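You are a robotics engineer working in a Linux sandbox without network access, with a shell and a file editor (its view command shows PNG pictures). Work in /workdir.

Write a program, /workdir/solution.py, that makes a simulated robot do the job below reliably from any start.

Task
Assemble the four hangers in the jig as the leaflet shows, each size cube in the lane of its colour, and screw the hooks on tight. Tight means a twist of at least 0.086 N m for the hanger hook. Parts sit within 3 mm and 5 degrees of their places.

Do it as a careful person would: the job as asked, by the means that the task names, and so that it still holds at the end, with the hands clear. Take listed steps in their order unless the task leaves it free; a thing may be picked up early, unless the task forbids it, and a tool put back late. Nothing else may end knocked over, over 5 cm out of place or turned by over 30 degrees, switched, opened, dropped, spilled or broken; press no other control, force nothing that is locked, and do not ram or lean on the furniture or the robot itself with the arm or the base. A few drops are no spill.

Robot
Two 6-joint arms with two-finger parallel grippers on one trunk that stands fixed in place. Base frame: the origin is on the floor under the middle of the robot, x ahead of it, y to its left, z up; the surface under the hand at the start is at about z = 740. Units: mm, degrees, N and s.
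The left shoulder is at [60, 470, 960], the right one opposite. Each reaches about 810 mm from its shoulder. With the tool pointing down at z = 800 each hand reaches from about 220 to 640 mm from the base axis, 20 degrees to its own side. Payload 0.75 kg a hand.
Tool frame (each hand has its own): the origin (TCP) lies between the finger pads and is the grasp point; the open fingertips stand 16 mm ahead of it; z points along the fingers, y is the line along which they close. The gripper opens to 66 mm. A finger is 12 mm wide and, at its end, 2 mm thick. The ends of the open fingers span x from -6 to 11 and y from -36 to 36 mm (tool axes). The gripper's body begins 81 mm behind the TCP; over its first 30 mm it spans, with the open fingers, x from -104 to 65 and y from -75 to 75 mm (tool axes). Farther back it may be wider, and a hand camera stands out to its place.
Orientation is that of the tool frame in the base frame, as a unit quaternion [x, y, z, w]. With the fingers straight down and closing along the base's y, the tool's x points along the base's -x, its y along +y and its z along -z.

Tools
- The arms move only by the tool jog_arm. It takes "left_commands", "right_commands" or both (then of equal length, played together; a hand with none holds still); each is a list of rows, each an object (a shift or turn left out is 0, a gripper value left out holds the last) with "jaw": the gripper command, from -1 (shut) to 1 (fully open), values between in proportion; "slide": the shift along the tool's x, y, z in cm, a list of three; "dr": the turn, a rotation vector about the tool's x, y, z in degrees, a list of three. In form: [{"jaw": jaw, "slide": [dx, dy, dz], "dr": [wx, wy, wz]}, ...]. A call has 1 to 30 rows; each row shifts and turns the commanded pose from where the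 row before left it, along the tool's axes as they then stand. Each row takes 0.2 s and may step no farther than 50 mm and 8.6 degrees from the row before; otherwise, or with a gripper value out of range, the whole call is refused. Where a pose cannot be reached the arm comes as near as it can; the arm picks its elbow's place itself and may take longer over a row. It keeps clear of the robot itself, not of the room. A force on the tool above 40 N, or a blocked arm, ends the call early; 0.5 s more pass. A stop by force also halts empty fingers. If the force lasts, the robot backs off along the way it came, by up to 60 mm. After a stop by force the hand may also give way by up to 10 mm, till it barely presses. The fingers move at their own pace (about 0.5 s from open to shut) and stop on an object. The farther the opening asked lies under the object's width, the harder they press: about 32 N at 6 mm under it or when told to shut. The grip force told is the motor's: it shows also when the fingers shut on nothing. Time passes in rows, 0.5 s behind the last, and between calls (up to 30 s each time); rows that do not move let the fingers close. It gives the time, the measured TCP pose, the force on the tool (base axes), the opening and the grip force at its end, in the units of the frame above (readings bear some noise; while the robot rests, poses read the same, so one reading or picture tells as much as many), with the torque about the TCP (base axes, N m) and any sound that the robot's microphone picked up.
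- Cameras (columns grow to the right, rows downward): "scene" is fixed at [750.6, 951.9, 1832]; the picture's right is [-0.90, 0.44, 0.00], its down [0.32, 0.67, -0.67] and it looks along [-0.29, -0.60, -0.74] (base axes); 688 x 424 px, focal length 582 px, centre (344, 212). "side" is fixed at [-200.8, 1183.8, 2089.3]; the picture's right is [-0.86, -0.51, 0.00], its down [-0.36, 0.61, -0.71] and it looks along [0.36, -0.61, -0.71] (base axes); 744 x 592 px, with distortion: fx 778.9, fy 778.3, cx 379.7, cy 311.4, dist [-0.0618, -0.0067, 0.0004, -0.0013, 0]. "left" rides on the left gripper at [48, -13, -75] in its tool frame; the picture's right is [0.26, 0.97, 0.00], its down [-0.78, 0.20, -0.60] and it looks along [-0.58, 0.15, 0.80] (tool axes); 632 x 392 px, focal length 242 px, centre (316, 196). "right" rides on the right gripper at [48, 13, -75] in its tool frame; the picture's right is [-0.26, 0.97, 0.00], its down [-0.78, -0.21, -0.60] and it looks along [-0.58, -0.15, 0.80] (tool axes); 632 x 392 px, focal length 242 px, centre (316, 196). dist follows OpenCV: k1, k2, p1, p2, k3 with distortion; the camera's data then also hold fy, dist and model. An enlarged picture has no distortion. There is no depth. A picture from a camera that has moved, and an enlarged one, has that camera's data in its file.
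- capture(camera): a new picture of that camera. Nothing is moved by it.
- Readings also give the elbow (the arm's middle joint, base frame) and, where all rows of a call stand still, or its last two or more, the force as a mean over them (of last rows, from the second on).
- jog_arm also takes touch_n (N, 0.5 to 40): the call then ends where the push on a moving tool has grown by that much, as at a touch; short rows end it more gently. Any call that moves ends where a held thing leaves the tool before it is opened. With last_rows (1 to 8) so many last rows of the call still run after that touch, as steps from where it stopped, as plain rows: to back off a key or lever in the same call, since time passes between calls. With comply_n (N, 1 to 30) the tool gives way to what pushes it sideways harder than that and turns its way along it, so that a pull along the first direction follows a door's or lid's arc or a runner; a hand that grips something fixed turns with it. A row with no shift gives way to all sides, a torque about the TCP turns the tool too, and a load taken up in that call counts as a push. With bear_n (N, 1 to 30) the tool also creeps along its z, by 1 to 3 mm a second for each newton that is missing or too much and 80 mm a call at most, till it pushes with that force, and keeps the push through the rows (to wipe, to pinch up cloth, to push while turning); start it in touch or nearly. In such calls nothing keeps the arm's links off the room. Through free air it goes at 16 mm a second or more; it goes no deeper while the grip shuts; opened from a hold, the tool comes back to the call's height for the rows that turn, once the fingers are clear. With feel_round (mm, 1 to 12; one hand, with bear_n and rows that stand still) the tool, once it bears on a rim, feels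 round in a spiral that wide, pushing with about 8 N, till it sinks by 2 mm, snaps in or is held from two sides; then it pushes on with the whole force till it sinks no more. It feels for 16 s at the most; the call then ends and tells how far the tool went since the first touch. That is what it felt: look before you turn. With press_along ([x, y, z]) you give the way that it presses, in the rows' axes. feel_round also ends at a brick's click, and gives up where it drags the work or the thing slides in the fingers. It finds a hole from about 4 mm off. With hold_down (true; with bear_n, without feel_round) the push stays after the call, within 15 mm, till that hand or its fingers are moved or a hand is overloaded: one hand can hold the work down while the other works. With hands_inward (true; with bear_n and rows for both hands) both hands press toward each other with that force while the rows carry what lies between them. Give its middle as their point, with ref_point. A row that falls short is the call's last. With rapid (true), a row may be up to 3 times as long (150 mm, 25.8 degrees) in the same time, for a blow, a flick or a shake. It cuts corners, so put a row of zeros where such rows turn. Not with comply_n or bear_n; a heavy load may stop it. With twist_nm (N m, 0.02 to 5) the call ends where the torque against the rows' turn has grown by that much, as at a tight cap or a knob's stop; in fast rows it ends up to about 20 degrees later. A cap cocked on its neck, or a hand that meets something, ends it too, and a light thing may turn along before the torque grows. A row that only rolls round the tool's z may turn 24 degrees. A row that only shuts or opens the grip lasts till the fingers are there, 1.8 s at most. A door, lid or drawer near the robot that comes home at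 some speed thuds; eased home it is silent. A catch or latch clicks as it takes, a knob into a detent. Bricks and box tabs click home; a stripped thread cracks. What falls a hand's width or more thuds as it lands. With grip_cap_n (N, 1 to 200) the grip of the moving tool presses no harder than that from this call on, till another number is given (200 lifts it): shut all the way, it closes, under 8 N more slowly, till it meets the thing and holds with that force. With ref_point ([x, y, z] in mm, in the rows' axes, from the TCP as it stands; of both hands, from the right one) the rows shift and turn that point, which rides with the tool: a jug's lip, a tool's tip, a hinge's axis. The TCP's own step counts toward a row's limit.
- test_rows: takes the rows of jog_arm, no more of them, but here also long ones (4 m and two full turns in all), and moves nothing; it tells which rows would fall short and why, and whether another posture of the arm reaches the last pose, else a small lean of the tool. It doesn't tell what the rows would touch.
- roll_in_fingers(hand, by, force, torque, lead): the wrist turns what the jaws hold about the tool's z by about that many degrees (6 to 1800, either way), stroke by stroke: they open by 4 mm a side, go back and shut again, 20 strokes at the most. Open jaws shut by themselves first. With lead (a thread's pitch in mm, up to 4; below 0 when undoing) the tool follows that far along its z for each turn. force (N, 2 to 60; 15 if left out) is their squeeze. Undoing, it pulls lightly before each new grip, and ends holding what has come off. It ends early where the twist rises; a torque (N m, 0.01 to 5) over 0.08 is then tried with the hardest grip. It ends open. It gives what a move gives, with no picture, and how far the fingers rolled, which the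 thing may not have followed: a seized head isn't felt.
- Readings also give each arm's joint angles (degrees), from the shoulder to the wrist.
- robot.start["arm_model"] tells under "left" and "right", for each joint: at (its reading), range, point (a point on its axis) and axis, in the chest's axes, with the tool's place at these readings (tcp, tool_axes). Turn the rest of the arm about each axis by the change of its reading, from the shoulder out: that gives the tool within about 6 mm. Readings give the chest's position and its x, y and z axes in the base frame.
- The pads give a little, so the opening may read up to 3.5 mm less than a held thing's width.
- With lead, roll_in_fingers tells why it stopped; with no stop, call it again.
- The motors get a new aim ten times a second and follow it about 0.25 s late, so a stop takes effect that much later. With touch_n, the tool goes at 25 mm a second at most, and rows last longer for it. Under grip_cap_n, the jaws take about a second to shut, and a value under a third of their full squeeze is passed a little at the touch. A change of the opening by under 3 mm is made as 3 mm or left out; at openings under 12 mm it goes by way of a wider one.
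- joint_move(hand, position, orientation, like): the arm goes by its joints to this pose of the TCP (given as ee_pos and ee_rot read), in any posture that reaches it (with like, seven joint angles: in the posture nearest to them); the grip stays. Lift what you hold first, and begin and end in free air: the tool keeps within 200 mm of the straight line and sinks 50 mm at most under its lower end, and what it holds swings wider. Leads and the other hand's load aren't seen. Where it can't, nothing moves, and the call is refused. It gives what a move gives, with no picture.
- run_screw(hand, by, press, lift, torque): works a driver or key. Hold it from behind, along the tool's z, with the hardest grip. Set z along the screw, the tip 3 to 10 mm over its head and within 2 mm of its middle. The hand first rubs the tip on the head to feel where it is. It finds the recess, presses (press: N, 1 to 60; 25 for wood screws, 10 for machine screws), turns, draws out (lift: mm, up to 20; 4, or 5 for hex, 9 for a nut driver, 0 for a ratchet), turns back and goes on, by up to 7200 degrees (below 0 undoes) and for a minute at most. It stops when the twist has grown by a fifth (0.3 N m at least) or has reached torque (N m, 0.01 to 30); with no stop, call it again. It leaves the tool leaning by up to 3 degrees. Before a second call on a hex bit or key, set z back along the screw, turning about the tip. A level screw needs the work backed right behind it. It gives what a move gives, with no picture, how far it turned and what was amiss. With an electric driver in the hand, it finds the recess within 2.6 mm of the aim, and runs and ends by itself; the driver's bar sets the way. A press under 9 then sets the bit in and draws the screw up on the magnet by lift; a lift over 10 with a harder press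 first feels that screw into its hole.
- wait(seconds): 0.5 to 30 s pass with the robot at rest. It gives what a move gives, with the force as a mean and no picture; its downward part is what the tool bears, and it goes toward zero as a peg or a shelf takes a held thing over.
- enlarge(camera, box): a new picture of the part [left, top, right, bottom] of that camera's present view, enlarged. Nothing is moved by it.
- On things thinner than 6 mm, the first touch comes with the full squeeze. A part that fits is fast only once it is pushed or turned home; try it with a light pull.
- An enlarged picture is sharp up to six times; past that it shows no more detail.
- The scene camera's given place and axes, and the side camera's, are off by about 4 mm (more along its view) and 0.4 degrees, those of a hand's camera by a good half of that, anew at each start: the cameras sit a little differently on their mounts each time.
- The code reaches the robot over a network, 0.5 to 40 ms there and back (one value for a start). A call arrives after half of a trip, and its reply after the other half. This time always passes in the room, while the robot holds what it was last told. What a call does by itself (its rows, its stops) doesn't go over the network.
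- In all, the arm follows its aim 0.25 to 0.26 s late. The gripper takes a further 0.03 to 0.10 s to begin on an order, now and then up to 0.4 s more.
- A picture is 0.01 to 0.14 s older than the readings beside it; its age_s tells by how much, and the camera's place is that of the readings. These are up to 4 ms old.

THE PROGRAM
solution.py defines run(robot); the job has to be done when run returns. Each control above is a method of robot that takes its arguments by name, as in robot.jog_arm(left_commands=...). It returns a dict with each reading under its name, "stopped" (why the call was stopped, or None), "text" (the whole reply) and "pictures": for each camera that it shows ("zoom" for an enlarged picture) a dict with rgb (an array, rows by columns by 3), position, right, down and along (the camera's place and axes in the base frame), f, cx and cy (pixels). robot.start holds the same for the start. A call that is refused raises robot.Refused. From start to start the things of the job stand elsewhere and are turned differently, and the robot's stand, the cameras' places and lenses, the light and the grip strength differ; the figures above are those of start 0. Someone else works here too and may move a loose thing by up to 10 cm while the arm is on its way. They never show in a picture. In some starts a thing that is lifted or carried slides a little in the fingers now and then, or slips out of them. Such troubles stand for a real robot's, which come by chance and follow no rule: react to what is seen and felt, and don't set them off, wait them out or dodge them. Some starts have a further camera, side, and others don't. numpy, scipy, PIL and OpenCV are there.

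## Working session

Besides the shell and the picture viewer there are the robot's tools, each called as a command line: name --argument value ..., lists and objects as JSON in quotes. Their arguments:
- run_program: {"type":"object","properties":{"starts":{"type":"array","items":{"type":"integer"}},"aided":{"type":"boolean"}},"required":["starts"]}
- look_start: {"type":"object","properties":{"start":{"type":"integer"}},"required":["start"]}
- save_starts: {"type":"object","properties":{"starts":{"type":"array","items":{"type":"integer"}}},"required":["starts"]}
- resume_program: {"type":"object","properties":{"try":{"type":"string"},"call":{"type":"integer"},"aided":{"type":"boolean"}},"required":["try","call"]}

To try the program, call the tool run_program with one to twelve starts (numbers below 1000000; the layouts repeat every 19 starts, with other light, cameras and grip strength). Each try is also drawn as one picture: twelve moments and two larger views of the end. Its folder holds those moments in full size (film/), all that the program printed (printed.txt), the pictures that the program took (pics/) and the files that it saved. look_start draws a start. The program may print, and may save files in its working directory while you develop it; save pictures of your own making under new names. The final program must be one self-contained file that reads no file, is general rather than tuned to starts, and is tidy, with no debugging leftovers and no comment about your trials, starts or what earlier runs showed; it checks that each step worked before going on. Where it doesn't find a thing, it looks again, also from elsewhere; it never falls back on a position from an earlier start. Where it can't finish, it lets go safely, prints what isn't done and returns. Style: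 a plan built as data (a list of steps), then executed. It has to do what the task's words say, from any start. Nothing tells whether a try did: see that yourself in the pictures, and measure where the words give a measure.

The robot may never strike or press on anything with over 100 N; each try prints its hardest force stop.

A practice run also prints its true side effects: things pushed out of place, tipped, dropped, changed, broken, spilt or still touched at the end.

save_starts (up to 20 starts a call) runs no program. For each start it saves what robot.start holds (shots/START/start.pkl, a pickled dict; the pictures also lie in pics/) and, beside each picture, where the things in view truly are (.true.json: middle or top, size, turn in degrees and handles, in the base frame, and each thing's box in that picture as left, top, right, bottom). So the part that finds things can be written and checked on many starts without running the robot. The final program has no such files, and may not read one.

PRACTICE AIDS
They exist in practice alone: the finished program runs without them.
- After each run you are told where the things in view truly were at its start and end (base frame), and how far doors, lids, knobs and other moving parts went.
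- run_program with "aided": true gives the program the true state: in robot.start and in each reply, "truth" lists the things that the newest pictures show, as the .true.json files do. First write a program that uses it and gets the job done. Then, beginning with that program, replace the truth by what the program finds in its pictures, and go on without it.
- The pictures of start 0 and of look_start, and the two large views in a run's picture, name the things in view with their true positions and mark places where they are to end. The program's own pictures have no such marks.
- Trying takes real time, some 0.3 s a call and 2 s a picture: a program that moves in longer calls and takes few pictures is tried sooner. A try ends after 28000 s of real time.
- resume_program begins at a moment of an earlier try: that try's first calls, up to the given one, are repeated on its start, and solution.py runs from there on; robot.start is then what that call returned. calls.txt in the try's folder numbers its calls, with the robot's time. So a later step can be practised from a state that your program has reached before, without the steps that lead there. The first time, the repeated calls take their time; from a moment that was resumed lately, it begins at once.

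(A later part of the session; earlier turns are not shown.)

```bash
cd /workdir; cat src/20_arm.py
```

```text
# ---------------------------------------------------------------- the arms

class Arm:
    """One arm. Joint vectors are readings; poses are true ones, as far as the arm is calibrated."""

    JOINTS = [0, 1, 3, 4, 5, 6]
    LEAST_KNEE, LEAST_WRIST = 14 * RAD, 5 * RAD
    SPARE = np.array([(3, -3), (3, -1.3), (10, -3), (3, -3), (7, -3), (3, -3)]) * RAD

    def __init__(self, robot, side):
        self.robot, self.side = robot, side
        model = robot.start['arm_model'][side]
        points = np.array(model['point'])[self.JOINTS]
        upper = points[2] - points[1]
        self.sense = model['axis'][0][2]
        self.shoulder = points[1] + np.round(robot.start['chest position'])
        self.upper = np.linalg.norm(upper)
        self.bend = math.atan2((rot_z(self.sense * model['at'][0] * RAD).T @ upper)[0], upper[2]) - model['at'][1] * RAD
        self.fore = np.linalg.norm(points[4] - points[2])
        self.fore_points = np.concatenate([ring(42, z, 8) for z in np.linspace(0, self.fore + 30, 12)])
        self.hand = np.linalg.norm(model['tcp'] - points[4])
        self.range = (np.array(model['range'])[self.JOINTS] + (2, -2)) * RAD
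        self.range[1, 1] += 1.8 * RAD
        self.range[2, 0], self.range[4, 0] = self.LEAST_KNEE, self.LEAST_WRIST
        self.limits = self.range + self.SPARE       # plans keep within these
        self.errors = np.zeros(15)      # of the joints' zeros (6), the shoulder's place (3), the camera's mount (6)
        self.note(robot.start)
        self.whole_view = robot.start['pictures'][side]
        self.mount = inv(self.links(self.q)[2]) @ camera_pose(self.whole_view)
        self.aim = self.q - self.slack(self.q)[0]       # what the motors were last told
        self.wish = self.q.copy()                       # where that was meant to bring the joints
        self.drift = np.zeros(6)
        self.load = self.grip = None                    # the part in the fingers, and how it was meant to be held
        self.source = None                              # the pose from which it was lifted, unless it was handed over
        self.slipped = False
        self.grasp = self.hold = np.eye(4)              # its pose in the tool frame: when it was taken, and now

    def links(self, q):
        """Elbow, wrist and tool pose of the ideal arm."""
        base = rot_z(self.sense * q[0])
        elbow = self.shoulder + base @ rot_y(q[1] + self.bend)[:, 2] * self.upper
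        fore = base @ rot_y(q[1] + q[2])
        wrist = elbow + fore[:, 2] * self.fore
        R = fore @ rot_z(self.sense * q[3]) @ rot_y(q[4]) @ rot_z(self.sense * q[5])
        return elbow, wrist, pose(R, wrist + R[:, 2] * self.hand)

    def tool(self, q, errors=None):
        errors = self.errors if errors is None else errors
        return shifted(self.links(q + errors[:6])[2], errors[6:9])

    @property
    def tcp(self):
        return self.tool(self.q)

    @property
    def lens(self):
        """The hand camera's pose in the tool frame."""
        return nudged(self.mount, self.errors[9:])

    def joints(self, T, limits=None):
        """The readings at which the tool truly has this pose, or None if they are beyond the limits."""
        low, high = (self.limits if limits is None else limits).T
        w = T[:3, 3] - T[:3, 2] * self.hand - self.shoulder - self.errors[6:9]
        c = (w @ w - self.upper ** 2 - self.fore ** 2) / (2 * self.upper * self.fore)
        if abs(c) > 1:
            return None
        knee, heading = math.acos(c), math.atan2(w[1], w[0])
        lift = (math.atan2(math.hypot(w[0], w[1]), w[2])
                - math.atan2(self.fore * math.sin(knee), self.upper + self.fore * c))
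        M = (rot_z(heading) @ rot_y(lift + knee)).T @ T[:3, :3]
        q = np.array([self.sense * heading, lift - self.bend, knee + self.bend,
                      self.sense * math.atan2(M[1, 2], M[0, 2]), math.acos(min(1.0, M[2, 2])),
                      self.sense * math.atan2(M[2, 1], -M[2, 0])]) - self.errors[:6]
        return q if np.all((q > low) & (q < high)) else None

    def posture(self, T):
        q = self.joints(T, self.range)
        if q is None:
            raise Trouble(f'the {self.side} arm does not reach')
        return q

    def bearing(self, point):
        return math.atan2(point[1] - self.shoulder[1], point[0] - self.shoulder[0])

    def slack(self, q):
        """How far the joints sag from their aim, and how far friction makes them trail it."""
        lever = math.sin(q[1] + self.bend) + 0.6 * math.sin(q[1] + q[2])
        return (np.array([0, lever, 0.35, 0, 0.1, 0]) * RAD,
                np.array([0.17, 0.25 + 0.52 * lever, 0.38, 0.05, 0.08, 0]) * RAD)

    def note(self, reply):
        """Takes in a reply. The rounded joint angles are sharpened with the tool's and the elbow's readings."""
        read = {key[len(self.side) + 1:]: value for key, value in reply.items() if key.startswith(self.side)}
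        rough = np.array(read['joint angles'])[self.JOINTS] * RAD
        axes = Rotation.from_quat(read['ee_rot']).as_matrix()

        def misfit(q):
            elbow, _, T = self.links(q)
            return np.r_[(q - rough) / (0.04 * RAD), (T[:3, 3] - read['ee_pos']) / 0.06,
                         (elbow - read['elbow']) / 0.15, rotvec(axes.T @ T[:3, :3]) / (0.05 * RAD)]

        self.q = rough - np.linalg.lstsq(slopes(misfit, rough), misfit(rough), rcond=None)[0]
        self.opening = read['finger_gap']
        self.force, self.moment = np.array(read['ft_force']), np.array(read['moment'])

    def rows(self, path):
        """Rows that take the joints along the path, with sag and friction allowed for."""
        rows = []
        for q in path:
            sag, friction = self.slack(q)
            aim = q - sag + friction * np.clip((q - self.wish) / (0.04 * RAD), -1, 1) - self.drift
            length, angle = gap(self.links(self.aim)[2], self.links(aim)[2])
            for step in np.linspace(self.aim, aim, 2 + int(max(length / 45, angle / (8 * RAD))))[1:]:
                move = inv(self.links(self.aim)[2]) @ self.links(step)[2]
                rows.append({'slide': (move[:3, 3] / 10).tolist(), 'dr': (rotvec(move[:3, :3]) / RAD).tolist()})
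                self.aim = step
            self.wish = np.array(q)
        return rows

    def play(self, rows, **options):
        for first in range(0, len(rows), 30):
            reply = self.robot.jog_arm(**{self.side + '_commands': rows[first:first + 30]}, **options)
            self.note(reply)
            if reply['stopped']:
                self.aim, self.wish = self.q - self.slack(self.q)[0], self.q.copy()
                self.slipped = 'left the tool' in reply['stopped']
                raise Trouble(f"the {self.side} arm was stopped: {reply['stopped']}")

    def follow(self, path, learn=0.0, rest=0):
        """Moves along the path. In free air, a share of the miss is learnt for the next move."""
        self.wish = self.q.copy()
        self.play(self.rows(path) + [{}] * rest)
        self.drift += learn * (self.q - self.wish)

    def travel(self, path):
        self.drift[:] = 0
        self.follow(path, rest=2)

    def straight(self, start, goal, step=10.0):
        length, angle = gap(start, goal)
        return [self.posture(between(start, goal, share)) for share in eased(max(length / step, angle / (5 * RAD)))]

    def glide(self, goal, step=10.0, learn=0.0, rest=0):
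        self.follow(self.straight(self.tcp, goal, step), learn, rest)

    def settle(self, goal, within=0.6, point=(0, 0, 0)):
        """Homes in on the goal, in free air, till a point of the tool frame is that near its place sideways."""
        for _ in range(4):
            self.glide(goal, learn=0.3)
            miss = apply(self.tcp, point) - apply(goal, point)
            if np.linalg.norm(miss[:2]) < within and abs(miss[2]) < 2 * within:
                break

    def spin(self, angles, **options):
        """Rolls the last joint alone, by one angle a row. Tells whether it got there without a stop."""
        reply = self.robot.jog_arm(**{self.side + '_commands': [{'dr': [0, 0, a / RAD]} for a in angles]}, **options)
        self.note(reply)
        self.aim[5] += self.sense * sum(angles)
        if reply['stopped']:
            self.aim = self.q - self.slack(self.q)[0]
        return not reply['stopped']

    @property
    def twist(self):
        """The torque against a roll that does up a screw."""
        return -self.moment @ self.tcp[:3, 2]

    def jaws(self, opening, **options):
        self.play([{'jaw': float(np.clip(opening / 33 - 1, -1, 1))}], **options)

    def lifted(self, q, rise):
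        """The joints for a hand that much higher, drawn in as far as the reach demands."""
        T = raised(self.tool(q), rise)
        inward = -rot_z(self.bearing(T[:3, 3] - T[:3, 2] * self.hand))[:, 0]
        options = (self.joints(shifted(T, back * inward)) for back in range(0, 200, 10))
        return next((option for option in options if option is not None), None)

    def strain(self, q):
        """How awkward a posture is: zero in mid range, growing towards the limits and the stretched arm."""
        room = np.minimum(q - self.limits[:, 0], self.limits[:, 1] - q) / RAD
        return float((np.maximum(1 - room / [10, 12, 24, 50, 20, 25], 0) ** 2).sum())

    def points(self, T, opening=None):
        """Points on the hand at pose T: as it is, with what it holds; or else empty and that far open."""
        points = hand_points(round(self.opening if opening is None else opening))
        if opening is None and self.load:
            points = np.r_[points, apply(self.hold, part_points(self.load.kind))]
        return apply(T, points)

    def forearm(self, q):
        """A frame at the elbow, with its z towards the wrist."""
        elbow, wrist, _ = self.links(q + self.errors[:6])
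        return pose(swing(UP, wrist - elbow), elbow + self.errors[6:9])

    def bulk(self, q):
        """Points on the forearm, the hand and what it holds."""
        return np.r_[apply(self.forearm(q), self.fore_points), self.points(self.tool(q))]

    def fingers(self, T):
        return fixture(T, *finger_pieces(self.opening + 1.5 * bool(self.load)))

    def body(self):
        """The forearm and the hand as they stand."""
        return [fixture(self.forearm(self.q), box((-42, 42), (-42, 42), (0, self.fore + 40))), self.fingers(self.tcp),
                fixture(self.tcp, *[box(*spans) for spans in HAND_BOXES])]

    def carried(self):
        return [Thing(self.load.kind, self.tcp @ self.hold)] if self.load else []

    def reset_aim(self):
        """Tells the motors their aim outright, which rows alone cannot. Only in free air."""
        self.aim, self.drift = self.q - self.slack(self.q)[0], np.zeros(6)
        T = self.links(self.aim)[2]
        self.note(self.robot.joint_move(hand=self.side, position=T[:3, 3].tolist(),
                                        orientation=Rotation.from_matrix(T[:3, :3]).as_quat().tolist()))
```

```bash
cd /workdir; cat src/70_hands.py
```

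```text
# ---------------------------------------------------------------- handling

FORK, TIGHT = 5.0, 0.27         # the jaws' opening on a hook's wire; the twist to which hooks are done up


class Hands:
    """Takes, sets down and screws on parts."""

    def __init__(self, cell, eyes):
        self.cell, self.eyes = cell, eyes
        self.turns = dict.fromkeys(COLOURS, 0.0)        # by which each lane's hook has been screwed on

    def come_to(self, arm, T, opening, hover):
        self.cell.make_room(arm)
        arm.jaws(opening)
        self.cell.travel(arm, arm.posture(backed(T, hover)))

    def withdraw(self, arm, distance):
        """Draws the hand back that far, or as far as the arm reaches."""
        ends = [backed(arm.tcp, share * distance) for share in (1, 0.7, 0.4, 0)]
        arm.glide(next((T for T in ends if arm.joints(T, arm.range) is not None), arm.tcp), rest=1)

    def let_go(self, arm):
        part = arm.load
        arm.glide(arm.tcp)
        arm.jaws(arm.grip.opening)
        arm.load = None
        self.withdraw(arm, HANDLING[part.kind].hover)

    def approach(self, leg, part):
        """Brings the open hand astride the part, if that still is where and how the leg expects it. Gives the pose aimed at."""
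        arm, grip, giver = leg.arm, leg.grip, self.cell.other(leg.arm)
        part.pose = leg.start
        self.come_to(arm, part.pose @ grip.pose, grip.opening, HANDLING[part.kind].hover)
        for doubt in (3, 1.2):
            turn = doubt * (0.5 if part.kind in ('bar', 'yoke') else 1.5)
            height, lean = (doubt, turn) if giver.load else (1, turn / 2) if part.astray else (0.7, 0.2)
            if not self.eyes.measure(arm, part, (doubt, doubt, height, lean, lean, turn)):
                self.withdraw(arm, 30)
                if not giver.load:
                    self.eyes.lose(part)
                raise Trouble(f'the {part.kind} was not where it had been')
            if gap(part.pose, leg.start)[1] > 45 * RAD:
                self.withdraw(arm, 30)
                raise Trouble(f'the {part.kind} lies another way round')
            T = part.pose @ grip.pose
            if doubt > 2:
                arm.glide(backed(T, 14), learn=0.5, rest=1)
        arm.settle(T, 1.0, TIP)
        return T

    def take(self, leg, part):
        """Takes the part: from the other hand, or from where it lies, and then it is lifted."""
        arm, grip, giver = leg.arm, leg.grip, self.cell.other(leg.arm)
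        T = self.approach(leg, part)
        arm.jaws(0)
        found = arm.opening
        if found < 1.2 or abs(found - grip.width + 1) > (2.2 if grip.fine else 4.5):
            arm.jaws(grip.opening)
            self.withdraw(arm, HANDLING[part.kind].hover)
            if not giver.load:
                self.eyes.lose(part)
            raise Trouble(f'the jaws shut to {found:.0f} mm, not on the {part.kind}')
        arm.load, arm.grip, arm.source, arm.slipped = part, grip, None if giver.load else part.pose, False
        arm.grasp = arm.hold = shifted(inv(grip.pose), arm.tcp[:3, :3].T @ (T[:3, 3] - arm.tcp[:3, 3]) * (1, 0, 1))
        if giver.load:
            self.let_go(giver)
            self.cell.park(giver)
        else:
            arm.glide(raised(arm.tcp, leg.rise), rest=1)
        if self.check(arm) > HANDLING[part.kind].slide or grip.fine and arm.opening < grip.width - 3.2:
            raise Trouble(f'the {part.kind} has slid in the fingers')

    def check(self, arm):
        """Makes sure of the held part. Tells how far it has slid in the fingers."""
        part = arm.load
        if arm.opening < 1.2 or arm.slipped:
            part.pose = arm.tcp @ arm.hold
            self.let_go(arm)
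            self.eyes.lose(part)
            raise Trouble(f'the {part.kind} slipped out of the fingers')
        self.eyes.check_hold(arm)
        return math.dist(apply(inv(arm.grasp), PADS), apply(inv(arm.hold), PADS))

    def miss(self, arm, goal):
        """Where the held part's leading point is, from where it is at the goal."""
        lead = HANDLING[arm.load.kind].lead
        return apply(arm.tcp @ arm.hold, lead) - apply(goal, lead)

    def lower(self, arm, goal, height):
        """Aims the held part that far above the goal; tells how far above it the part has got."""
        arm.glide(raised(goal, height) @ inv(arm.hold), step=6)
        return self.miss(arm, goal)[2]

    def touch(self, arm, goal, spot, depth):
        """Brings the held part down at a spot, to that depth below its entry at most.

        Tells where it came down, and where it has slid to from there."""
        how, trial = HANDLING[arm.load.kind], shifted(goal, spot)
        arm.settle(raised(trial, how.entry + 3.5) @ inv(arm.hold), how.play, apply(arm.hold, how.lead))
        aimed = self.miss(arm, goal)
        self.lower(arm, trial, how.entry - depth)
        reached = self.miss(arm, goal) - how.entry * UP
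        log('   peck', spot[:2], aimed[:2], reached, arm.force)
        return np.r_[aimed[:2], reached[2]], reached

    def thread(self, arm, goal):
        """Feels the held part onto a stud, by light touches at the likeliest spots. Gives the goal as felt, or None.

        A hook drops by little, so the height of the stud's tip is felt first, with a touch on either side of its middle."""
        how, hook = HANDLING[arm.load.kind], arm.load.kind == 'hook'
        ahead = unit((goal[:3, 3] - (arm.tcp @ arm.lens)[:3, 3]) * (1, 1, 0))
        spots = area((-4, -4), (4.1, 4.1), 0.25)
        prior = (1 + (spots @ ahead / 1.5) ** 2 + (spots @ np.cross(UP, ahead) / 1.1) ** 2) ** -1.5

        def fitting(offsets):
            return np.exp(-(np.linalg.norm(offsets[..., :2], axis=-1) / (1.3 * how.play)) ** 4)

        def touch(spot, depth):
            if touches:
                arm.glide(raised(arm.tcp, max(rim, touches[-1][2]) + 4.5 - touches[-1][2]))
            touches.extend(self.touch(arm, goal, spot, depth))
            return max(rim, touches[-1][2])

        touches, rim, chances = [], -2.5 if hook else -1.2, fitting(spots[:, None] - spots)
        for side in (-1, 1) if hook else ():
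            rim = touch(4 * side * self.cell.jig.pose[:3, 1], 3)
        for _ in range(6):
            odds = prior * np.prod([0.4 + fitting(spots - old) if old[2] < rim - 1.9 else 1 - 0.75 * fitting(spots - old)
                                    for old in touches], axis=0)
            rim = touch(spots[np.argmax(chances @ odds)], 4.7 - rim)
            if touches[-1][2] < rim - 1.9:
                return shifted(goal, touches[-1] * (1, 1, 0) + hook * (rim + THREAD) * UP)
        return None

    def sink(self, arm, goal):
        """Lowers the held part step by step, till it rests on something. Tells how far above the goal that is."""
        height, stalls, free = self.miss(arm, goal)[2], 0, max(arm.force[2], 0)
        while stalls < 2 and height > -7:
            before, target = height, max(height - 9, min(height - 4, -3))
            height = self.lower(arm, goal, target)
            if height < 12 or height > target + 3:
                log('   down', round(target, 1), self.miss(arm, goal), arm.force)
            if target + 1.8 < height < 1.5 or height > target + 6 or height < 1.5 and arm.force[2] > free + 8:
                break
            stalls += before - height < 2
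        return height

    def seated(self, arm, goal):
        """Lowers the held part, and tells whether it comes to rest at the goal."""
        height = self.sink(arm, goal)
        if height > 2.6:
            self.lower(arm, goal, height)
            self.check(arm)
            height = self.miss(arm, goal)[2]
            log('   SHORT', self.miss(arm, goal))
        return -(2.5 if arm.load.kind == 'hook' else 7) < height < 2.6

    def slot_in(self, arm, goal):
        """Lowers a bar or a yoke into the jig's slots, while the other hand watches. Tells whether it got to the goal."""
        jig, kind = self.cell.jig, arm.load.kind
        place, rim = inv(jig.pose) @ goal, BLOCK_TOP - BAR_TOP * (kind == 'yoke')

        def watched():
            self.eyes.watch(arm)
            target = jig.pose @ place
            return shifted(target, self.miss(arm, target) * (1, 1, 0) * (kind == 'yoke'))

        for _ in range(3):
            self.check(arm)
            ends = apply(inv(goal) @ arm.tcp @ arm.hold, [(0, -125, 0), (0, 125, 0)])
            arm.glide(raised(arm.tcp, rim + 12 - ends[:, 2].min()), rest=2)
            goal = watched()
            arm.settle(raised(goal, rim + 6) @ inv(arm.hold), 0.8, apply(arm.hold, HANDLING[kind].lead))
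            self.lower(arm, goal, rim - 9)
            goal = watched()
            ends = apply(inv(goal) @ arm.tcp @ arm.hold, [(0, -125, 0), (0, 125, 0)])
            log('   half', ends[0], ends[1])
            if ends[:, 2].max() > rim - 4.2:
                log('   STUCK')
                place = place @ pose(p=(0, 1.2 * np.sign(ends[0, 2] - ends[1, 2]), 0))
            elif self.seated(arm, goal):
                return True
        return False

    def mount(self, arm, goal, hanger):
        """Sets the held part down at the goal: a bar in its slots, anything else on the stud of the hanger."""
        part, how = arm.load, HANDLING[arm.load.kind]
        self.cell.travel(arm, arm.posture(raised(goal, how.entry + HEADROOM) @ inv(arm.hold)))
        for _ in range(3 if hanger else 1):
            if self.stud_on(arm, goal, hanger) if hanger else self.slot_in(arm, goal):
                part.pose = goal
                self.let_go(arm)
                return
            self.lift_clear(arm, goal)
        raise Trouble(f'the {part.kind} does not go into its place')

    def stud_on(self, arm, goal, hanger):
        """Lowers the held part over the hanger's stud. Tells whether it got to the goal."""
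        kind = arm.load.kind
        self.check(arm)
        goal = shifted(goal, self.eyes.measure_stud(arm, hanger))
        arm.glide(raised(goal, HANDLING[kind].entry + 8) @ inv(arm.hold), learn=0.5, rest=1)
        self.check(arm)
        goal = self.thread(arm, goal)
        return goal is not None and (self.seated(arm, goal) or kind == 'yoke' and self.slot_in(arm, goal))

    def lift_clear(self, arm, goal):
        """Lifts the held part straight up, off the stud or out of the slots."""
        rise = HANDLING[arm.load.kind].entry + HEADROOM - self.miss(arm, goal)[2]
        arm.glide(raised(arm.tcp, max(rise, 0)), rest=1)

    def set_down(self, arm, goal):
        """Sets the held part down at the goal, or on whatever stops it above there."""
        part = arm.load
        if np.linalg.norm(self.miss(arm, goal)[:2]) > 20 or gap(arm.tcp @ arm.hold, goal)[1] > 30 * RAD:
            self.cell.travel(arm, arm.posture(raised(goal, LIFT + HEADROOM) @ inv(arm.hold)))
            self.check(arm)
        arm.settle(raised(goal, np.clip(self.miss(arm, goal)[2], 5, 18)) @ inv(arm.hold))
        if self.sink(arm, goal) > 2.6:
            self.check(arm)
            goal = arm.tcp @ arm.hold
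        part.pose = goal
        self.let_go(arm)

    def hold_out(self, arm, goal):
        """Holds the part out for the other hand."""
        self.cell.travel(arm, arm.posture(goal @ arm.grip.pose))
        self.check(arm)
        arm.load.pose = arm.tcp @ arm.hold

    def put_back(self, arm):
        """Sets the held part down where it was taken from, or else on free ground; a hook never on its peg."""
        part, cell = arm.load, self.cell
        cell.make_room(arm)
        arm.play([{}])
        self.check(arm)
        part.pose = arm.tcp @ arm.hold
        back = arm.source is not None and (part.kind != 'hook' or part.astray)
        if back and np.linalg.norm(part.place[:2] - arm.source[:2, 3]) < 20:
            return self.set_down(arm, arm.source)
        if cell.scenery(part).clearance(apply(part.pose, part_points(part.kind)), 8) < 7:
            arm.glide(raised(arm.tcp, cell.way_out(part)))
        held, room = Grip(inv(arm.hold), arm.grip.width, arm.grip.opening), cell.scenery(part)
        for goals in ([arm.source] * back, [T @ A for T in resting_places(cell, part) for A in HANDLING[part.kind].alike]):
            goal = grip_cost(arm, held, goals, LIFT + HEADROOM, HANDLING[part.kind].hover, room, part.pose)[1]
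            if goal is not None:
                part.astray |= goal is not arm.source
                return self.set_down(arm, goal)
        part.astray = True
        self.set_down(arm, raised(part.pose, TRAY_Z - apply(part.pose, part_points(part.kind))[:, 2].min()))

    def swing_jig(self, arm, pivot, angle):
        """Slides the jig round a pivot, holding it by the end that is nearer to the arm."""
        jig = self.cell.jig
        end = np.sign(apply(inv(jig.pose), arm.shoulder)[1])
        goal, room = turned_about(jig.pose, pivot, angle), self.cell.scenery(jig)

        def cost(G):
            return abs(G[0, 3]) / 100 + sum(reach_cost(arm, T @ G, backed(T @ G, 50)) + squeeze_cost(room, T @ G, 46, 50)
                                            for T in (jig.pose, goal))

        T = jig.pose @ min((astride((x, 119 * end, 16), hand_axes(heading, tilt), 4) for x in (-70, 0, 70)
                            for heading in (0, math.pi) for tilt in degrees(0, 40, 10)), key=cost)
        self.come_to(arm, T, 46, 50)
        arm.glide(backed(T, 12), learn=0.5)
        arm.settle(T, 0.7, TIP)
        arm.jaws(0)
        log('   jig grip', arm.opening)
        start = arm.tcp
        try:
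            arm.follow([arm.posture(turned_about(start, pivot, share * angle)) for share in eased(12)], rest=2)
            self.cell.move_jig(arm.tcp @ inv(start) @ jig.pose)
        finally:
            arm.glide(arm.tcp)
            arm.jaws(46)
            self.withdraw(arm, 50)

    def roll(self, arm, angle, **options):
        """Rolls the last joint alone. Tells whether it got there unhindered."""
        count = math.ceil(abs(angle) / (20 * RAD))
        return arm.spin([angle / count] * count, **options)

    def sunk(self, lane):
        return min(self.turns[lane] * PITCH, THREAD)

    def screw(self, arm, hook, lane):
        """Spins the hook down, half a turn at a stroke, with the fingers as a fork on its loop, and pulls it tight.

        Tells whether the hook was there."""
        top = apply(hook.pose, (0, 0, LOOP_TOP - 1))
        cost, heading, tilt = fork_stance(arm, top, self.cell.scenery(hook))
        if cost == math.inf:
            raise Trouble('there is no room to turn the hook')

        def roll_at_wire():
            wire = hand_axes(heading, tilt).T @ hook.pose[:3, 0]
            return wrap(math.atan2(wire[1], wire[0]), math.pi)

        self.come_to(arm, fork_pose(top, heading, tilt, roll_at_wire()), 40, 35)
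        if not self.eyes.measure(arm, hook, (1, 1, 0.7, 1.5, 1.5, 8)):
            return False
        roll, seat, twist = roll_at_wire(), raised(hook.pose, self.sunk(lane)), 0.0
        log('   fork', round(cost, 2), round(heading / RAD), round(tilt / RAD), round(roll / RAD))
        for stroke in range(26):
            if stroke % 4 == 0:
                arm.settle(fork_pose(apply(seat, (0, 0, LOOP_TOP - self.sunk(lane) - 0.4)), heading, tilt, roll), 1.0, TIP)
            arm.jaws(FORK)
            start = arm.q[5]
            free = self.roll(arm, math.pi / 2 - roll, twist_nm=0.12)
            twist = arm.twist
            if not free or stroke > 12:
                log('   stroke', stroke, free, round(arm.q[5] / RAD), round(twist, 2), arm.opening, arm.force)
            if not free or twist > 0.12:
                twist = self.tighten(arm)
            roll += (arm.q[5] - start) * arm.sense
            self.turns[lane] += (arm.q[5] - start) * arm.sense / (2 * math.pi)
            hook.pose = flat_pose(seat[:3, 3] - self.sunk(lane) * UP, math.atan2(-arm.tcp[0, 1], arm.tcp[1, 1]))
            arm.jaws(66)
            if twist > TIGHT:
                break
            if roll > math.pi / 2 - 0.1:
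                self.roll(arm, -math.pi)
                roll -= math.pi
        self.withdraw(arm, 35)
        log('   turns', self.turns[lane], 'twist', twist)
        if twist <= TIGHT or self.sunk(lane) < 0.85 * THREAD:
            raise Trouble('the hook does not get tight' if twist <= TIGHT else 'the hook sticks before it is down')
        return True

    def tighten(self, arm):
        """Turns on in small steps for as long as the twist keeps rising. Gives the twist that was reached."""
        for step in range(7):
            arm.spin([7 * RAD, 0, 0])
            log('     tighten', round(arm.q[5] / RAD), round(arm.twist, 2), arm.opening)
            if arm.twist > TIGHT or step > 2 and arm.twist < 0.1:
                break
        return arm.twist
```

```bash
cd /workdir; cat src/80_job.py; cat src/60_plan.py
```

```text
# ---------------------------------------------------------------- the job

class Job:
    """The things that the steps of the plan do."""

    HEIGHTS = {'bar': 0, 'yoke': BAR_TOP, 'cube': YOKE_TOP + 8, 'hook': CUBE_TOP}

    def __init__(self, robot):
        self.cell = Cell(robot)
        self.eyes = Eyes(self.cell)
        self.hands = Hands(self.cell, self.eyes)

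    def place(self, kind, colour):
        return self.cell.jig.pose @ pose(p=(LANES[colour], 0, self.HEIGHTS[kind]))

    def goals(self, kind, colour):
        return [self.place(kind, colour) @ A for A in (spins(24) if kind == 'hook' else HANDLING[kind].alike)]

    def far_first(self, arm):
        return sorted(COLOURS, key=lambda colour: -np.linalg.norm(self.place('bar', colour)[:3, 3] - arm.shoulder))

    def loose(self, kind, colour):
        return [part for part in self.cell.loose() if part.kind == kind and part.colour in ('', colour)]

    def bring_jig_in_reach(self):
        """Turns the jig a little, if the right arm cannot work well in its far lane."""
        arm, jig = self.cell.right, self.cell.jig
        pivot = apply(jig.pose, (0, -77 * np.sign(apply(inv(jig.pose), arm.shoulder)[1]), 0))
        turned = wrap(yaw_of(jig.pose) - self.cell.jig_yaw)
        costs = {angle: far_lane_cost(arm, turned_about(jig.pose, pivot, angle)) + abs(angle) / (12 * RAD) + 0.8 * (angle != 0)
                 for angle in np.array([0, -8, 8, -12, 12, -16, 16, -19, 19]) * RAD if not angle or abs(turned + angle) < 20 * RAD}
        angle = min(costs, key=costs.get)
        log('jig costs', np.array(list(costs.values())))
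        if angle:
            self.hands.swing_jig(arm, pivot, angle)
            self.eyes.measure_jig()

    def stops(self, part, colour):
        """Places where the part can change grip on its way."""
        stops = [(T, 'ground') for T in resting_places(self.cell, part)] if part.kind in ('cube', 'hook') else [
            (T, 'air') for T in meeting_places()]
        if part.kind == 'bar':
            stops += [(self.place('bar', other), 'slot') for other in COLOURS if other != colour and not self.cell.hangers[other]]
        return stops

    def choose(self, kind, colour):
        """The part to bring next, and its first leg. One that is held or lies astray goes first, unless it is buried."""
        cell, goals = self.cell, self.goals(kind, colour)
        parts = self.loose(kind, colour)
        for part in parts:
            part.pose = cell.rested(part)
        held = [part for part in parts if any(arm.load is part for arm in cell.arms)]
        free = [part for part in parts if not cell.buried(part)]
        for group in [held] if held else [[part for part in free if part.astray], free, parts]:
            legs = [(first_leg(cell, part, goals), part) for part in group]
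            if not any(leg and leg.cost < 4 for leg, _ in legs):
                legs = [(first_leg(cell, part, goals, self.stops(part, colour)), part) for part in group]
            if any(leg for leg, _ in legs):
                return min((pair for pair in legs if pair[0]), key=lambda pair: pair[0].cost)
        raise Trouble(f'no grip takes the {kind} to its place')

    def seat(self, part, colour):
        """If the part sits in its place in that lane, its ideal pose there; else None."""
        goals = [raised(T, THREAD * (part.kind == 'hook')) for T in self.goals(part.kind, colour)]
        goal = min(goals, key=lambda T: gap(T, part.pose)[1])
        distance, angle = gap(goal, part.pose)
        return goal if distance < 6 and angle < HANDLING[part.kind].skew * RAD else None

    def carry(self, leg, part, hanger):
        """Does one leg, and looks whether the part has stayed where it was left."""
        self.hands.take(leg, part)
        if leg.end == 'air':
            return self.hands.hold_out(leg.arm, leg.goal)
        if leg.end == 'ground':
            self.hands.set_down(leg.arm, leg.goal)
        else:
            self.hands.mount(leg.arm, leg.goal, hanger)
            part.pose = raised(part.pose, THREAD * (part.kind == 'hook'))
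        turn = 2 if leg.grip.fine else 8
        if not self.eyes.measure(leg.arm, part, (1.5, 1.5, 1.5, 1.5, 1.5, turn)):
            log('   NOT THERE')
            self.eyes.lose(part)

    def fit(self, kind, colour):
        """Brings a part of that kind to its place on the hanger in the lane of that colour."""
        cell, hanger = self.cell, self.cell.hangers[colour]
        for _ in range(7):
            for part in self.loose(kind, colour):
                if (seat := self.seat(part, colour)) is not None:
                    part.pose, part.astray, hanger[kind] = seat, False, part
            if kind in hanger:
                return
            if not self.loose(kind, colour):
                if not self.eyes.seek(kind, colour, cell.jig.place):
                    raise Missing(f'no loose {kind} is to be seen')
                continue
            leg, part = self.choose(kind, colour)
            log(f'{kind} {colour}: {leg.arm.side} from {leg.start[:3, 3]} to {leg.goal[:3, 3]} {leg.end} tilt', round(math.acos(-(leg.start @ leg.grip.pose)[2, 2]) / RAD), round(math.acos(-(leg.goal @ leg.grip.pose)[2, 2]) / RAD), 'cost', round(leg.cost, 2), '' if leg.grip.fine else f'ROUGH {apply(leg.grip.pose, TIP)} {leg.grip.width}')
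            self.carry(leg, part, hanger)
        raise Trouble(f'the {kind} does not stay in its place')

    def tighten(self, colour):
        """Screws the hook of that lane on tight. If it has come off, it is set on again."""
        hanger = self.cell.hangers[colour]
        self.fit('hook', colour)
        if not self.hands.screw(self.cell.right, hanger['hook'], colour):
            self.eyes.lose(hanger.pop('hook'))
            raise Trouble('the hook was not on its stud')

    def free_hands(self):
        for arm in self.cell.arms:
            if arm.load:
                self.hands.put_back(arm)

    def recover(self):
        """After trouble, sets down what is still held and makes sure of the jig."""
        self.free_hands()
        if self.cell.unknown not in self.cell.things:
            self.eyes.measure_jig()

    def park(self):
        self.free_hands()
        for arm in sorted(self.cell.arms, key=lambda arm: abs(arm.tcp[1, 3])):
            self.cell.park(arm)


# ---------------------------------------------------------------- the plan

ATTEMPTS = 7


@dataclass
class Step:
    what: str
    act: Callable
    lane: str = ''      # the colour of the hanger that it works on; without one, all later steps depend on it


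def preparation(job):
    return [Step('find the jig and calibrate the arms on it', job.cell.calibrate),
            Step('find the parts', job.eyes.survey),
            Step('bring the jig within reach', job.bring_jig_in_reach)]


def assembly(job):
    """The steps of the leaflet: all bars, all yokes, all size cubes, then the hooks. Each arm works towards itself."""
    steps = []
    for kind, arm in (('bar', job.cell.left), ('yoke', job.cell.right), ('cube', job.cell.left), ('hook', job.cell.right)):
        for colour in job.far_first(arm):
            steps.append(Step(f'fit the {kind} in the {colour} lane', partial(job.fit, kind, colour), colour))
            if kind == 'hook':
                steps.append(Step(f'screw the hook tight in the {colour} lane', partial(job.tighten, colour), colour))
    return steps


def attempt(job, act, recover=True):
    """Tries something till it works, and tells whether it did."""
    for count in range(ATTEMPTS):
        try:
            if count and recover:
                job.recover()
            act()
            return True
        except (Trouble, job.cell.robot.Refused, ValueError) as trouble:
            print(f'trouble: {trouble}')
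            log('TROUBLE', trouble); trouble_hook(job, trouble, count)
        except Missing as trouble:
            print(f'trouble: {trouble}')
            break
    return False


def execute(job, steps):
    """Does the steps in order, but for those that depend on one that failed. Gives the steps that are not done."""
    undone = []
    for step in steps:
        if any(failed.lane in ('', step.lane) for failed in undone):
            undone.append(step)
        elif not attempt(job, step.act):
            undone.append(step)
            attempt(job, job.free_hands, recover=False)
    return undone


def run(robot):
    job = Job(robot)
    undone = [step.what for step in execute(job, preparation(job))]
    undone += ['assemble the hangers'] if undone else [step.what for step in execute(job, assembly(job))]
    if not attempt(job, job.park, recover=False):
        undone.append('clear the hands away')
    print('\n'.join(f'not done: {what}' for what in undone) or 'done: four hangers assembled, hooks tight')


# ---------------------------------------------------------------- choosing grips

TIP = np.array([2.5, 0.0, 16.0])        # the middle of the fingertips, in the tool frame
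STEEPEST = 63 * RAD
LIFT, HEADROOM = 25.0, 17.0             # off the ground; above a stud before coming down


def astride(point, R, depth):
    """The tool pose with these axes at which the fingertips reach that far beyond the point."""
    return pose(R, point + depth * R[:, 2] - R @ TIP)


def backed(T, distance):
    """The hand drawn back between its pads' planes, halfway between its own axis and straight up."""
    return shifted(T, distance * unit(UP - T[2, 1] * T[:3, 1] - T[:3, 2]))


@dataclass(eq=False)
class Grip:
    """A way to hold a part."""
    pose: np.ndarray        # of the tool, in the part's frame
    width: float            # between the pads
    opening: int            # of the jaws, on the way in and out
    cost: float = 0.0
    stem: bool = False      # the pads lie on a round stem along the part's z
    fine: bool = True       # sure enough for fitting the part


@dataclass
class Handling:
    """How a kind of part is taken and set down."""
    grips: list
    alike: list             # turns that leave the part as it was
    hover: float            # from how far the hand comes in
    entry: float            # how far above its place the part meets the stud or slot
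    lead: tuple             # the point of the part that meets it
    play: float             # how far off that may be
    slide: float            # how far the part may slide in the fingers and still be carried
    skew: float             # by how many degrees it may seem turned when it is in place


HANDLING = {
    'bar': Handling([Grip(astride((0, 0, 72), hand_axes(h, t), 8), 5, 24, 0.6 * math.sin(h) ** 2, True)
                     for h in degrees(0, 170, 10) for t in degrees(0, 60, 7.5)],
                    spins(2), 50, BLOCK_TOP, (0, 0, 0), 1.0, 16, 5),
    'yoke': Handling([Grip(astride((0, -y, z), hand_axes(90 * RAD, t), 9), 14, 32, (y - 15) ** 2 / 2000)
                      for y, z in ((15, 47), (30, 43), (45, 36), (60, 30)) for t in degrees(-30, 60, 5)],
                     spins(2), 50, STUD_TOP - BAR_TOP - 34, (0, 0, 34), 0.9, 9, 5),
    'cube': Handling([Grip(astride((0, 0, 0), hand_axes(0, t), 3.5), 16, 27) for t in degrees(-175, 180, 5)]
                     + [Grip(astride((0, 0, 0), rot_x(side * 90 * RAD) @ hand_axes(0, t), 3.5), 16, 27)
                        for side in (-1, 1) for t in degrees(0, 80, 10)],
                     spins(4), 50, STUD_TOP - YOKE_TOP, (0, 0, -8), 0.9, 5, 6),
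    'hook': Handling([Grip(astride((0, 0, 9), hand_axes(h, t), 4), 13, 28, 0, True)
                      for h in (0, math.pi) for t in degrees(-30, 55, 5)]
                     + [Grip(astride((0, 0, 8), hand_axes(h, t), 2.5), 13, 28, 1.5, True)
                        for h in degrees(90, 270, 180) for t in degrees(35, 60, 5)],
                     spins(1), 85, STUD_TOP - CUBE_TOP, (0, 0, 0), 1.0, 6, 18),
}


def pinches(part):
    """Where and along which line a part can be pinched, in its own frame; how thick it is there, and what that costs."""
    X, Y = np.eye(3)[:2]
    if part.kind == 'cube':
        return [((0, 0, 0), part.pose[:3, :3].T @ rot_z(a) @ Y, 18, 0) for a in degrees(0, 165, 15)]
    if part.kind == 'hook':
        return ([((0, 0, 8), rot_z(a) @ Y, 13, 0) for a in degrees(0, 150, 30)]
                + [(p, line, 3.7, 2) for p, way in zip(*skeleton(HOOK_WIRE[2:], 12)) for line in (Y, np.cross(way, Y))])
    if part.kind == 'bar':
        return ([((0, y, 6), line, width, abs(y) / 60) for y in (-85, -55, -25, 25, 55, 85) for line, width in ((X, 14), (UP, 12))]
                + [((0, 0, 45), line, 5, 1.5) for line in (X, Y)])
    middles = [np.c_[np.zeros(5), side * YOKE[1:6, 0], YOKE[1:6, 1:].mean(1)] for side in (-1, 1)]
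    return [((a + b) / 2, line, width, abs(b[1]) / 60) for row in middles for a, b in zip(row, row[1:])
            for line, width in ((X, 14), (unit(np.cross(b - a, X)), 23))]


def rough_grips(part, room):
    """Grips that suit the way the part lies, only for bringing it somewhere better."""
    own, grips = Obstacles([part]), []
    for point, line, width, cost in pinches(part):
        across, opening = part.pose[:3, :3] @ line, round(width + 15)
        down = unit(across[2] * across - UP)
        for side, tilt in product((-1, 1), degrees(-60, 60, 15)) if abs(across[2]) < 0.75 else ():
            R = rot_of(tilt * across) @ np.c_[np.cross(side * across, down), side * across, down]
            for depth in (7, 5, 3.5, 2):
                T = astride(apply(part.pose, point), R, depth)
                points = apply(T, hand_points(opening))
                if own.clearance(points, 2) > 1.5 and room.clearance(points, 1) > 0.3:
                    grips.append(Grip(inv(part.pose) @ T, width, opening, cost + 2 / depth, fine=False))
                    break
    return grips


def reach_cost(arm, T, *near):
    """What it costs the arm to bring the tool to T, and from there to some poses nearby."""
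    tilt = math.acos(np.clip(-T[2, 2], -1, 1))
    postures = []
    for X in (T, *near):
        q = arm.joints(X) if tilt < STEEPEST else None
        if q is None or postures and abs(q - postures[0]).max() > 45 * RAD:
            return math.inf
        postures.append(q)
    return 1.5 * max(map(arm.strain, postures)) + 0.4 * (tilt / STEEPEST) ** 2


def squeeze_cost(room, T, opening, hover):
    """What it costs to bring the open hand in to T past the obstacles. The fingertips may brush the ground."""
    points = apply(T, hand_points(opening))
    fingers, body = points[:-len(HAND_BODY)], points[-len(HAND_BODY):]
    body_room = room.clearance(body, 20)
    if body_room < 6 or room.clearance(fingers + 1.3 * UP, 2) < 1.5:
        return math.inf
    way = [room.clearance(fingers + 5 * UP, 7)] + [room.clearance(apply(backed(T, share * hover), hand_points(opening)), 7)
                                                   for share in (0.3, 0.6)]
    return math.inf if min(way) < 1.5 else 2 * (1 - body_room / 20) ** 2 + 3 * (1 - min(way) / 7) ** 2


def grip_cost(arm, grip, poses, rise, hover, room=None, like=None):
    """The least cost of the grip with the part at one of the poses, and that pose. Turning away from like costs extra."""
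    best, costs = (math.inf, None), []
    for P in poses:
        T = P @ grip.pose
        costs.append(grip.cost / 2 + reach_cost(arm, T, backed(T, hover), raised(T, rise)) if T[2, 2] < 0 else math.inf)
        if like is not None and costs[-1] < math.inf:
            costs[-1] += 0.5 * max(gap(P, like)[1] - math.pi / 2, 0)
    for cost, k in sorted(zip(costs, range(len(poses)))):
        if room and cost < best[0]:
            cost += squeeze_cost(room, poses[k] @ grip.pose, grip.opening, hover)
        if cost < best[0]:
            best = cost, poses[k]
    return best


def clashes(holds):
    """For each pair of an arm and a grip with each other one: zero if both can hold the part at once, else infinity."""
    points = np.array([apply(grip.pose, np.concatenate([hand_points(40)[::6] - back * UP for back in (0, 40)])) for _, grip in holds])
    boxes = [box(*spans) for spans in HAND_BOXES] + [box((-12, 14), (-30, 30), (-15, 16)), box((-28, 28), (-55, 55), (-80, -15))]
    rooms = {grip: Obstacles([fixture(grip.pose, *boxes)]) for _, grip in holds}
    apart = {grip: room.distances(points.reshape(-1, 3)).reshape(len(holds), -1).min(1) > 12 for grip, room in rooms.items()}
    free = np.array([apart[grip] & [arm is not other for other, _ in holds] for arm, grip in holds])
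    return np.where(free & free.T, 0, math.inf)


@dataclass
class Leg:
    """One carry: an arm takes the part, lying at start, with a grip, lifts it by rise and leaves it at goal."""
    arm: Arm
    grip: Grip
    start: np.ndarray
    rise: float
    goal: np.ndarray
    end: str                # 'place', 'slot', 'ground', or 'air' for the other hand to take it
    cost: float             # of the whole way, later legs included


def first_leg(cell, part, goals, stops=()):
    """The first leg of the cheapest way to one of the goals, by way of stops (pose and end) where the grip may change."""
    how, room, rise = HANDLING[part.kind], cell.scenery(part), cell.way_out(part)
    givers = [arm for arm in cell.arms if arm.load is part]
    crowd = cell.obstacles(cell.other(givers[0]), part) if givers else room

    def at_start(arm, grip):
        poses = [part.pose @ A for A in how.alike] if grip.fine else [part.pose]
        return grip_cost(arm, grip, poses * (arm not in givers), rise * (not givers), how.hover, crowd)

    rough = [hold for hold in product(cell.arms, rough_grips(part, crowd))] if stops and not givers else []
    starts = {hold: at_start(*hold) for hold in [*product(cell.arms, how.grips), *rough]}
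    rough = sorted((hold for hold in rough if starts[hold][0] < math.inf), key=lambda hold: starts[hold][0])[:120]
    holds = [*product(cell.arms, how.grips), *rough]

    def station(poses, end):
        headroom = {'place': how.entry, 'slot': how.entry, 'ground': LIFT, 'air': -HEADROOM}[end] + HEADROOM
        found = [grip_cost(arm, grip, poses * (grip.fine or end in ('ground', 'air')), headroom, how.hover, room, starts[arm, grip][1])
                 for arm, grip in holds]
        return np.array([cost for cost, _ in found]), [(T, end) for _, T in found]

    to_go, targets = station(goals, 'place')
    stations = [station([T] if end == 'air' else [T @ A for A in how.alike], end) for T, end in stops]
    clash = clashes(holds) if any(end == 'air' for _, end in stops) else None
    for _ in range(3):
        for costs, ends in stations:
            onward = costs + to_go
            via = costs + 1.5 + ((clash + onward).min(1) if ends[0][1] == 'air' else onward.min())
            targets = [new if better else old for new, old, better in zip(ends, targets, via < to_go)]
            to_go = np.minimum(via, to_go)
    totals = to_go + 1.5 + [starts[hold][0] for hold in holds]
    best = int(np.argmin(totals))
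    return Leg(*holds[best], starts[holds[best]][1], rise, *targets[best], totals[best]) if totals[best] < math.inf else None


def resting_places(cell, part):
    """Poses on free, level ground: for each way to turn the part, some that both arms reach and one handy for each arm."""
    upright = degrees(0, 359 / len(HANDLING[part.kind].alike), 15 if part.kind == 'cube' else 45)
    rolls = {'cube': (90,), 'hook': (-94.6, 94.6)}.get(part.kind, ()) * bool(part.pose[2, 2] < 0.8)
    turns = [rot_z(a) for a in upright] + [rot_z(a) @ rot_x(roll * RAD) for roll in rolls for a in degrees(0, 330, 30)]
    spots = cell.ground(apply(cell.bench.pose, [(x, y, 0) for x in (-238, -185, -145, -50, 30) for y in range(-420, 100, 40)]))
    shared = sorted(spots, key=lambda p: max(np.linalg.norm(p - arm.shoulder) for arm in cell.arms) + 0.5 * abs(p[0] - 380))
    handy = [sorted(spots, key=lambda p: np.linalg.norm(p[:2] - (440, arm.shoulder[1] / 2))) for arm in cell.arms]
    room = cell.scenery(part)

    def free(R, spots):
        shape = part_points(part.kind) @ R.T
        for spot in spots:
            T = pose(R, spot - shape[:, 2].min() * UP)
            halo = (T[:3, 3] + shape[:, None] + ring(8, 0, 4)).reshape(-1, 3)
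            if (np.ptp(cell.ground(halo)[:, 2]) == 0 and apply(inv(cell.bench.pose), halo)[:, 0].min() > -258
                    and room.clearance(halo + 5 * UP, 5) > 4.5):
                yield T

    return [T for R in turns for T in [*islice(free(R, shared), 0, 5, 2), *(T for row in handy for T in islice(free(R, row), 1))]]


def meeting_places():
    """Poses above the jig at which a bar or a yoke can go from hand to hand."""
    turns = [(yaw, roll) for yaw in (60, 90, 120) for roll in (-55, -35, 0, 35, 55)] + [(0, 0), (0, 35), (0, -35)]
    return [pose(rot_z(yaw * RAD) @ rot_y(roll * RAD), (460, 0, 910)) @ A for yaw, roll in turns for A in spins(2)]


def fork_pose(top, heading, tilt, roll):
    """The hand astride the top of a hook's loop, which lies on the axis of the last joint."""
    R = hand_axes(heading, tilt, roll)
    return pose(R, top - 5 * R[:, 2])


def fork_stance(arm, top, room=None):
    """Cost, heading and tilt of the best stance from which the hand can roll a hook through half a turn."""
    best = (math.inf, 0, 0)
    for tilt, turn in product(degrees(0, 45, 5), degrees(-45, 45, 15)):
        heading = arm.bearing(top) + turn
        poses = [fork_pose(top, heading, tilt, roll) for roll in degrees(-90, 120, 30)]
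        cost = max(reach_cost(arm, T, backed(T, 35)) for T in poses[::len(poses) - 1])
        if room and cost < best[0]:
            free = min(room.clearance(arm.points(T, 66), 20) for T in poses)
            cost += math.inf if free < 5 else 2 * (1 - free / 20) ** 2
        best = min(best, (cost, heading, tilt))
    return best


def far_lane_cost(arm, jig):
    """What the hardest lane costs the arm that sets the yokes and the hooks, with the jig at this pose."""
    lane = max((jig @ pose(p=(x, 0, 0)) for x in LANES.values()), key=lambda T: np.linalg.norm(T[:3, 3] - arm.shoulder))

    def least(kind, height, count, rise):
        how, poses = HANDLING[kind], [raised(lane, height) @ A for A in spins(count)]
        return min(grip_cost(arm, grip, poses, rise, how.hover)[0] for grip in how.grips)

    return (least('yoke', BAR_TOP, 2, 60) + least('hook', CUBE_TOP, 24, 25)
            + fork_stance(arm, apply(lane, (0, 0, CUBE_TOP + LOOP_TOP)))[0])
```

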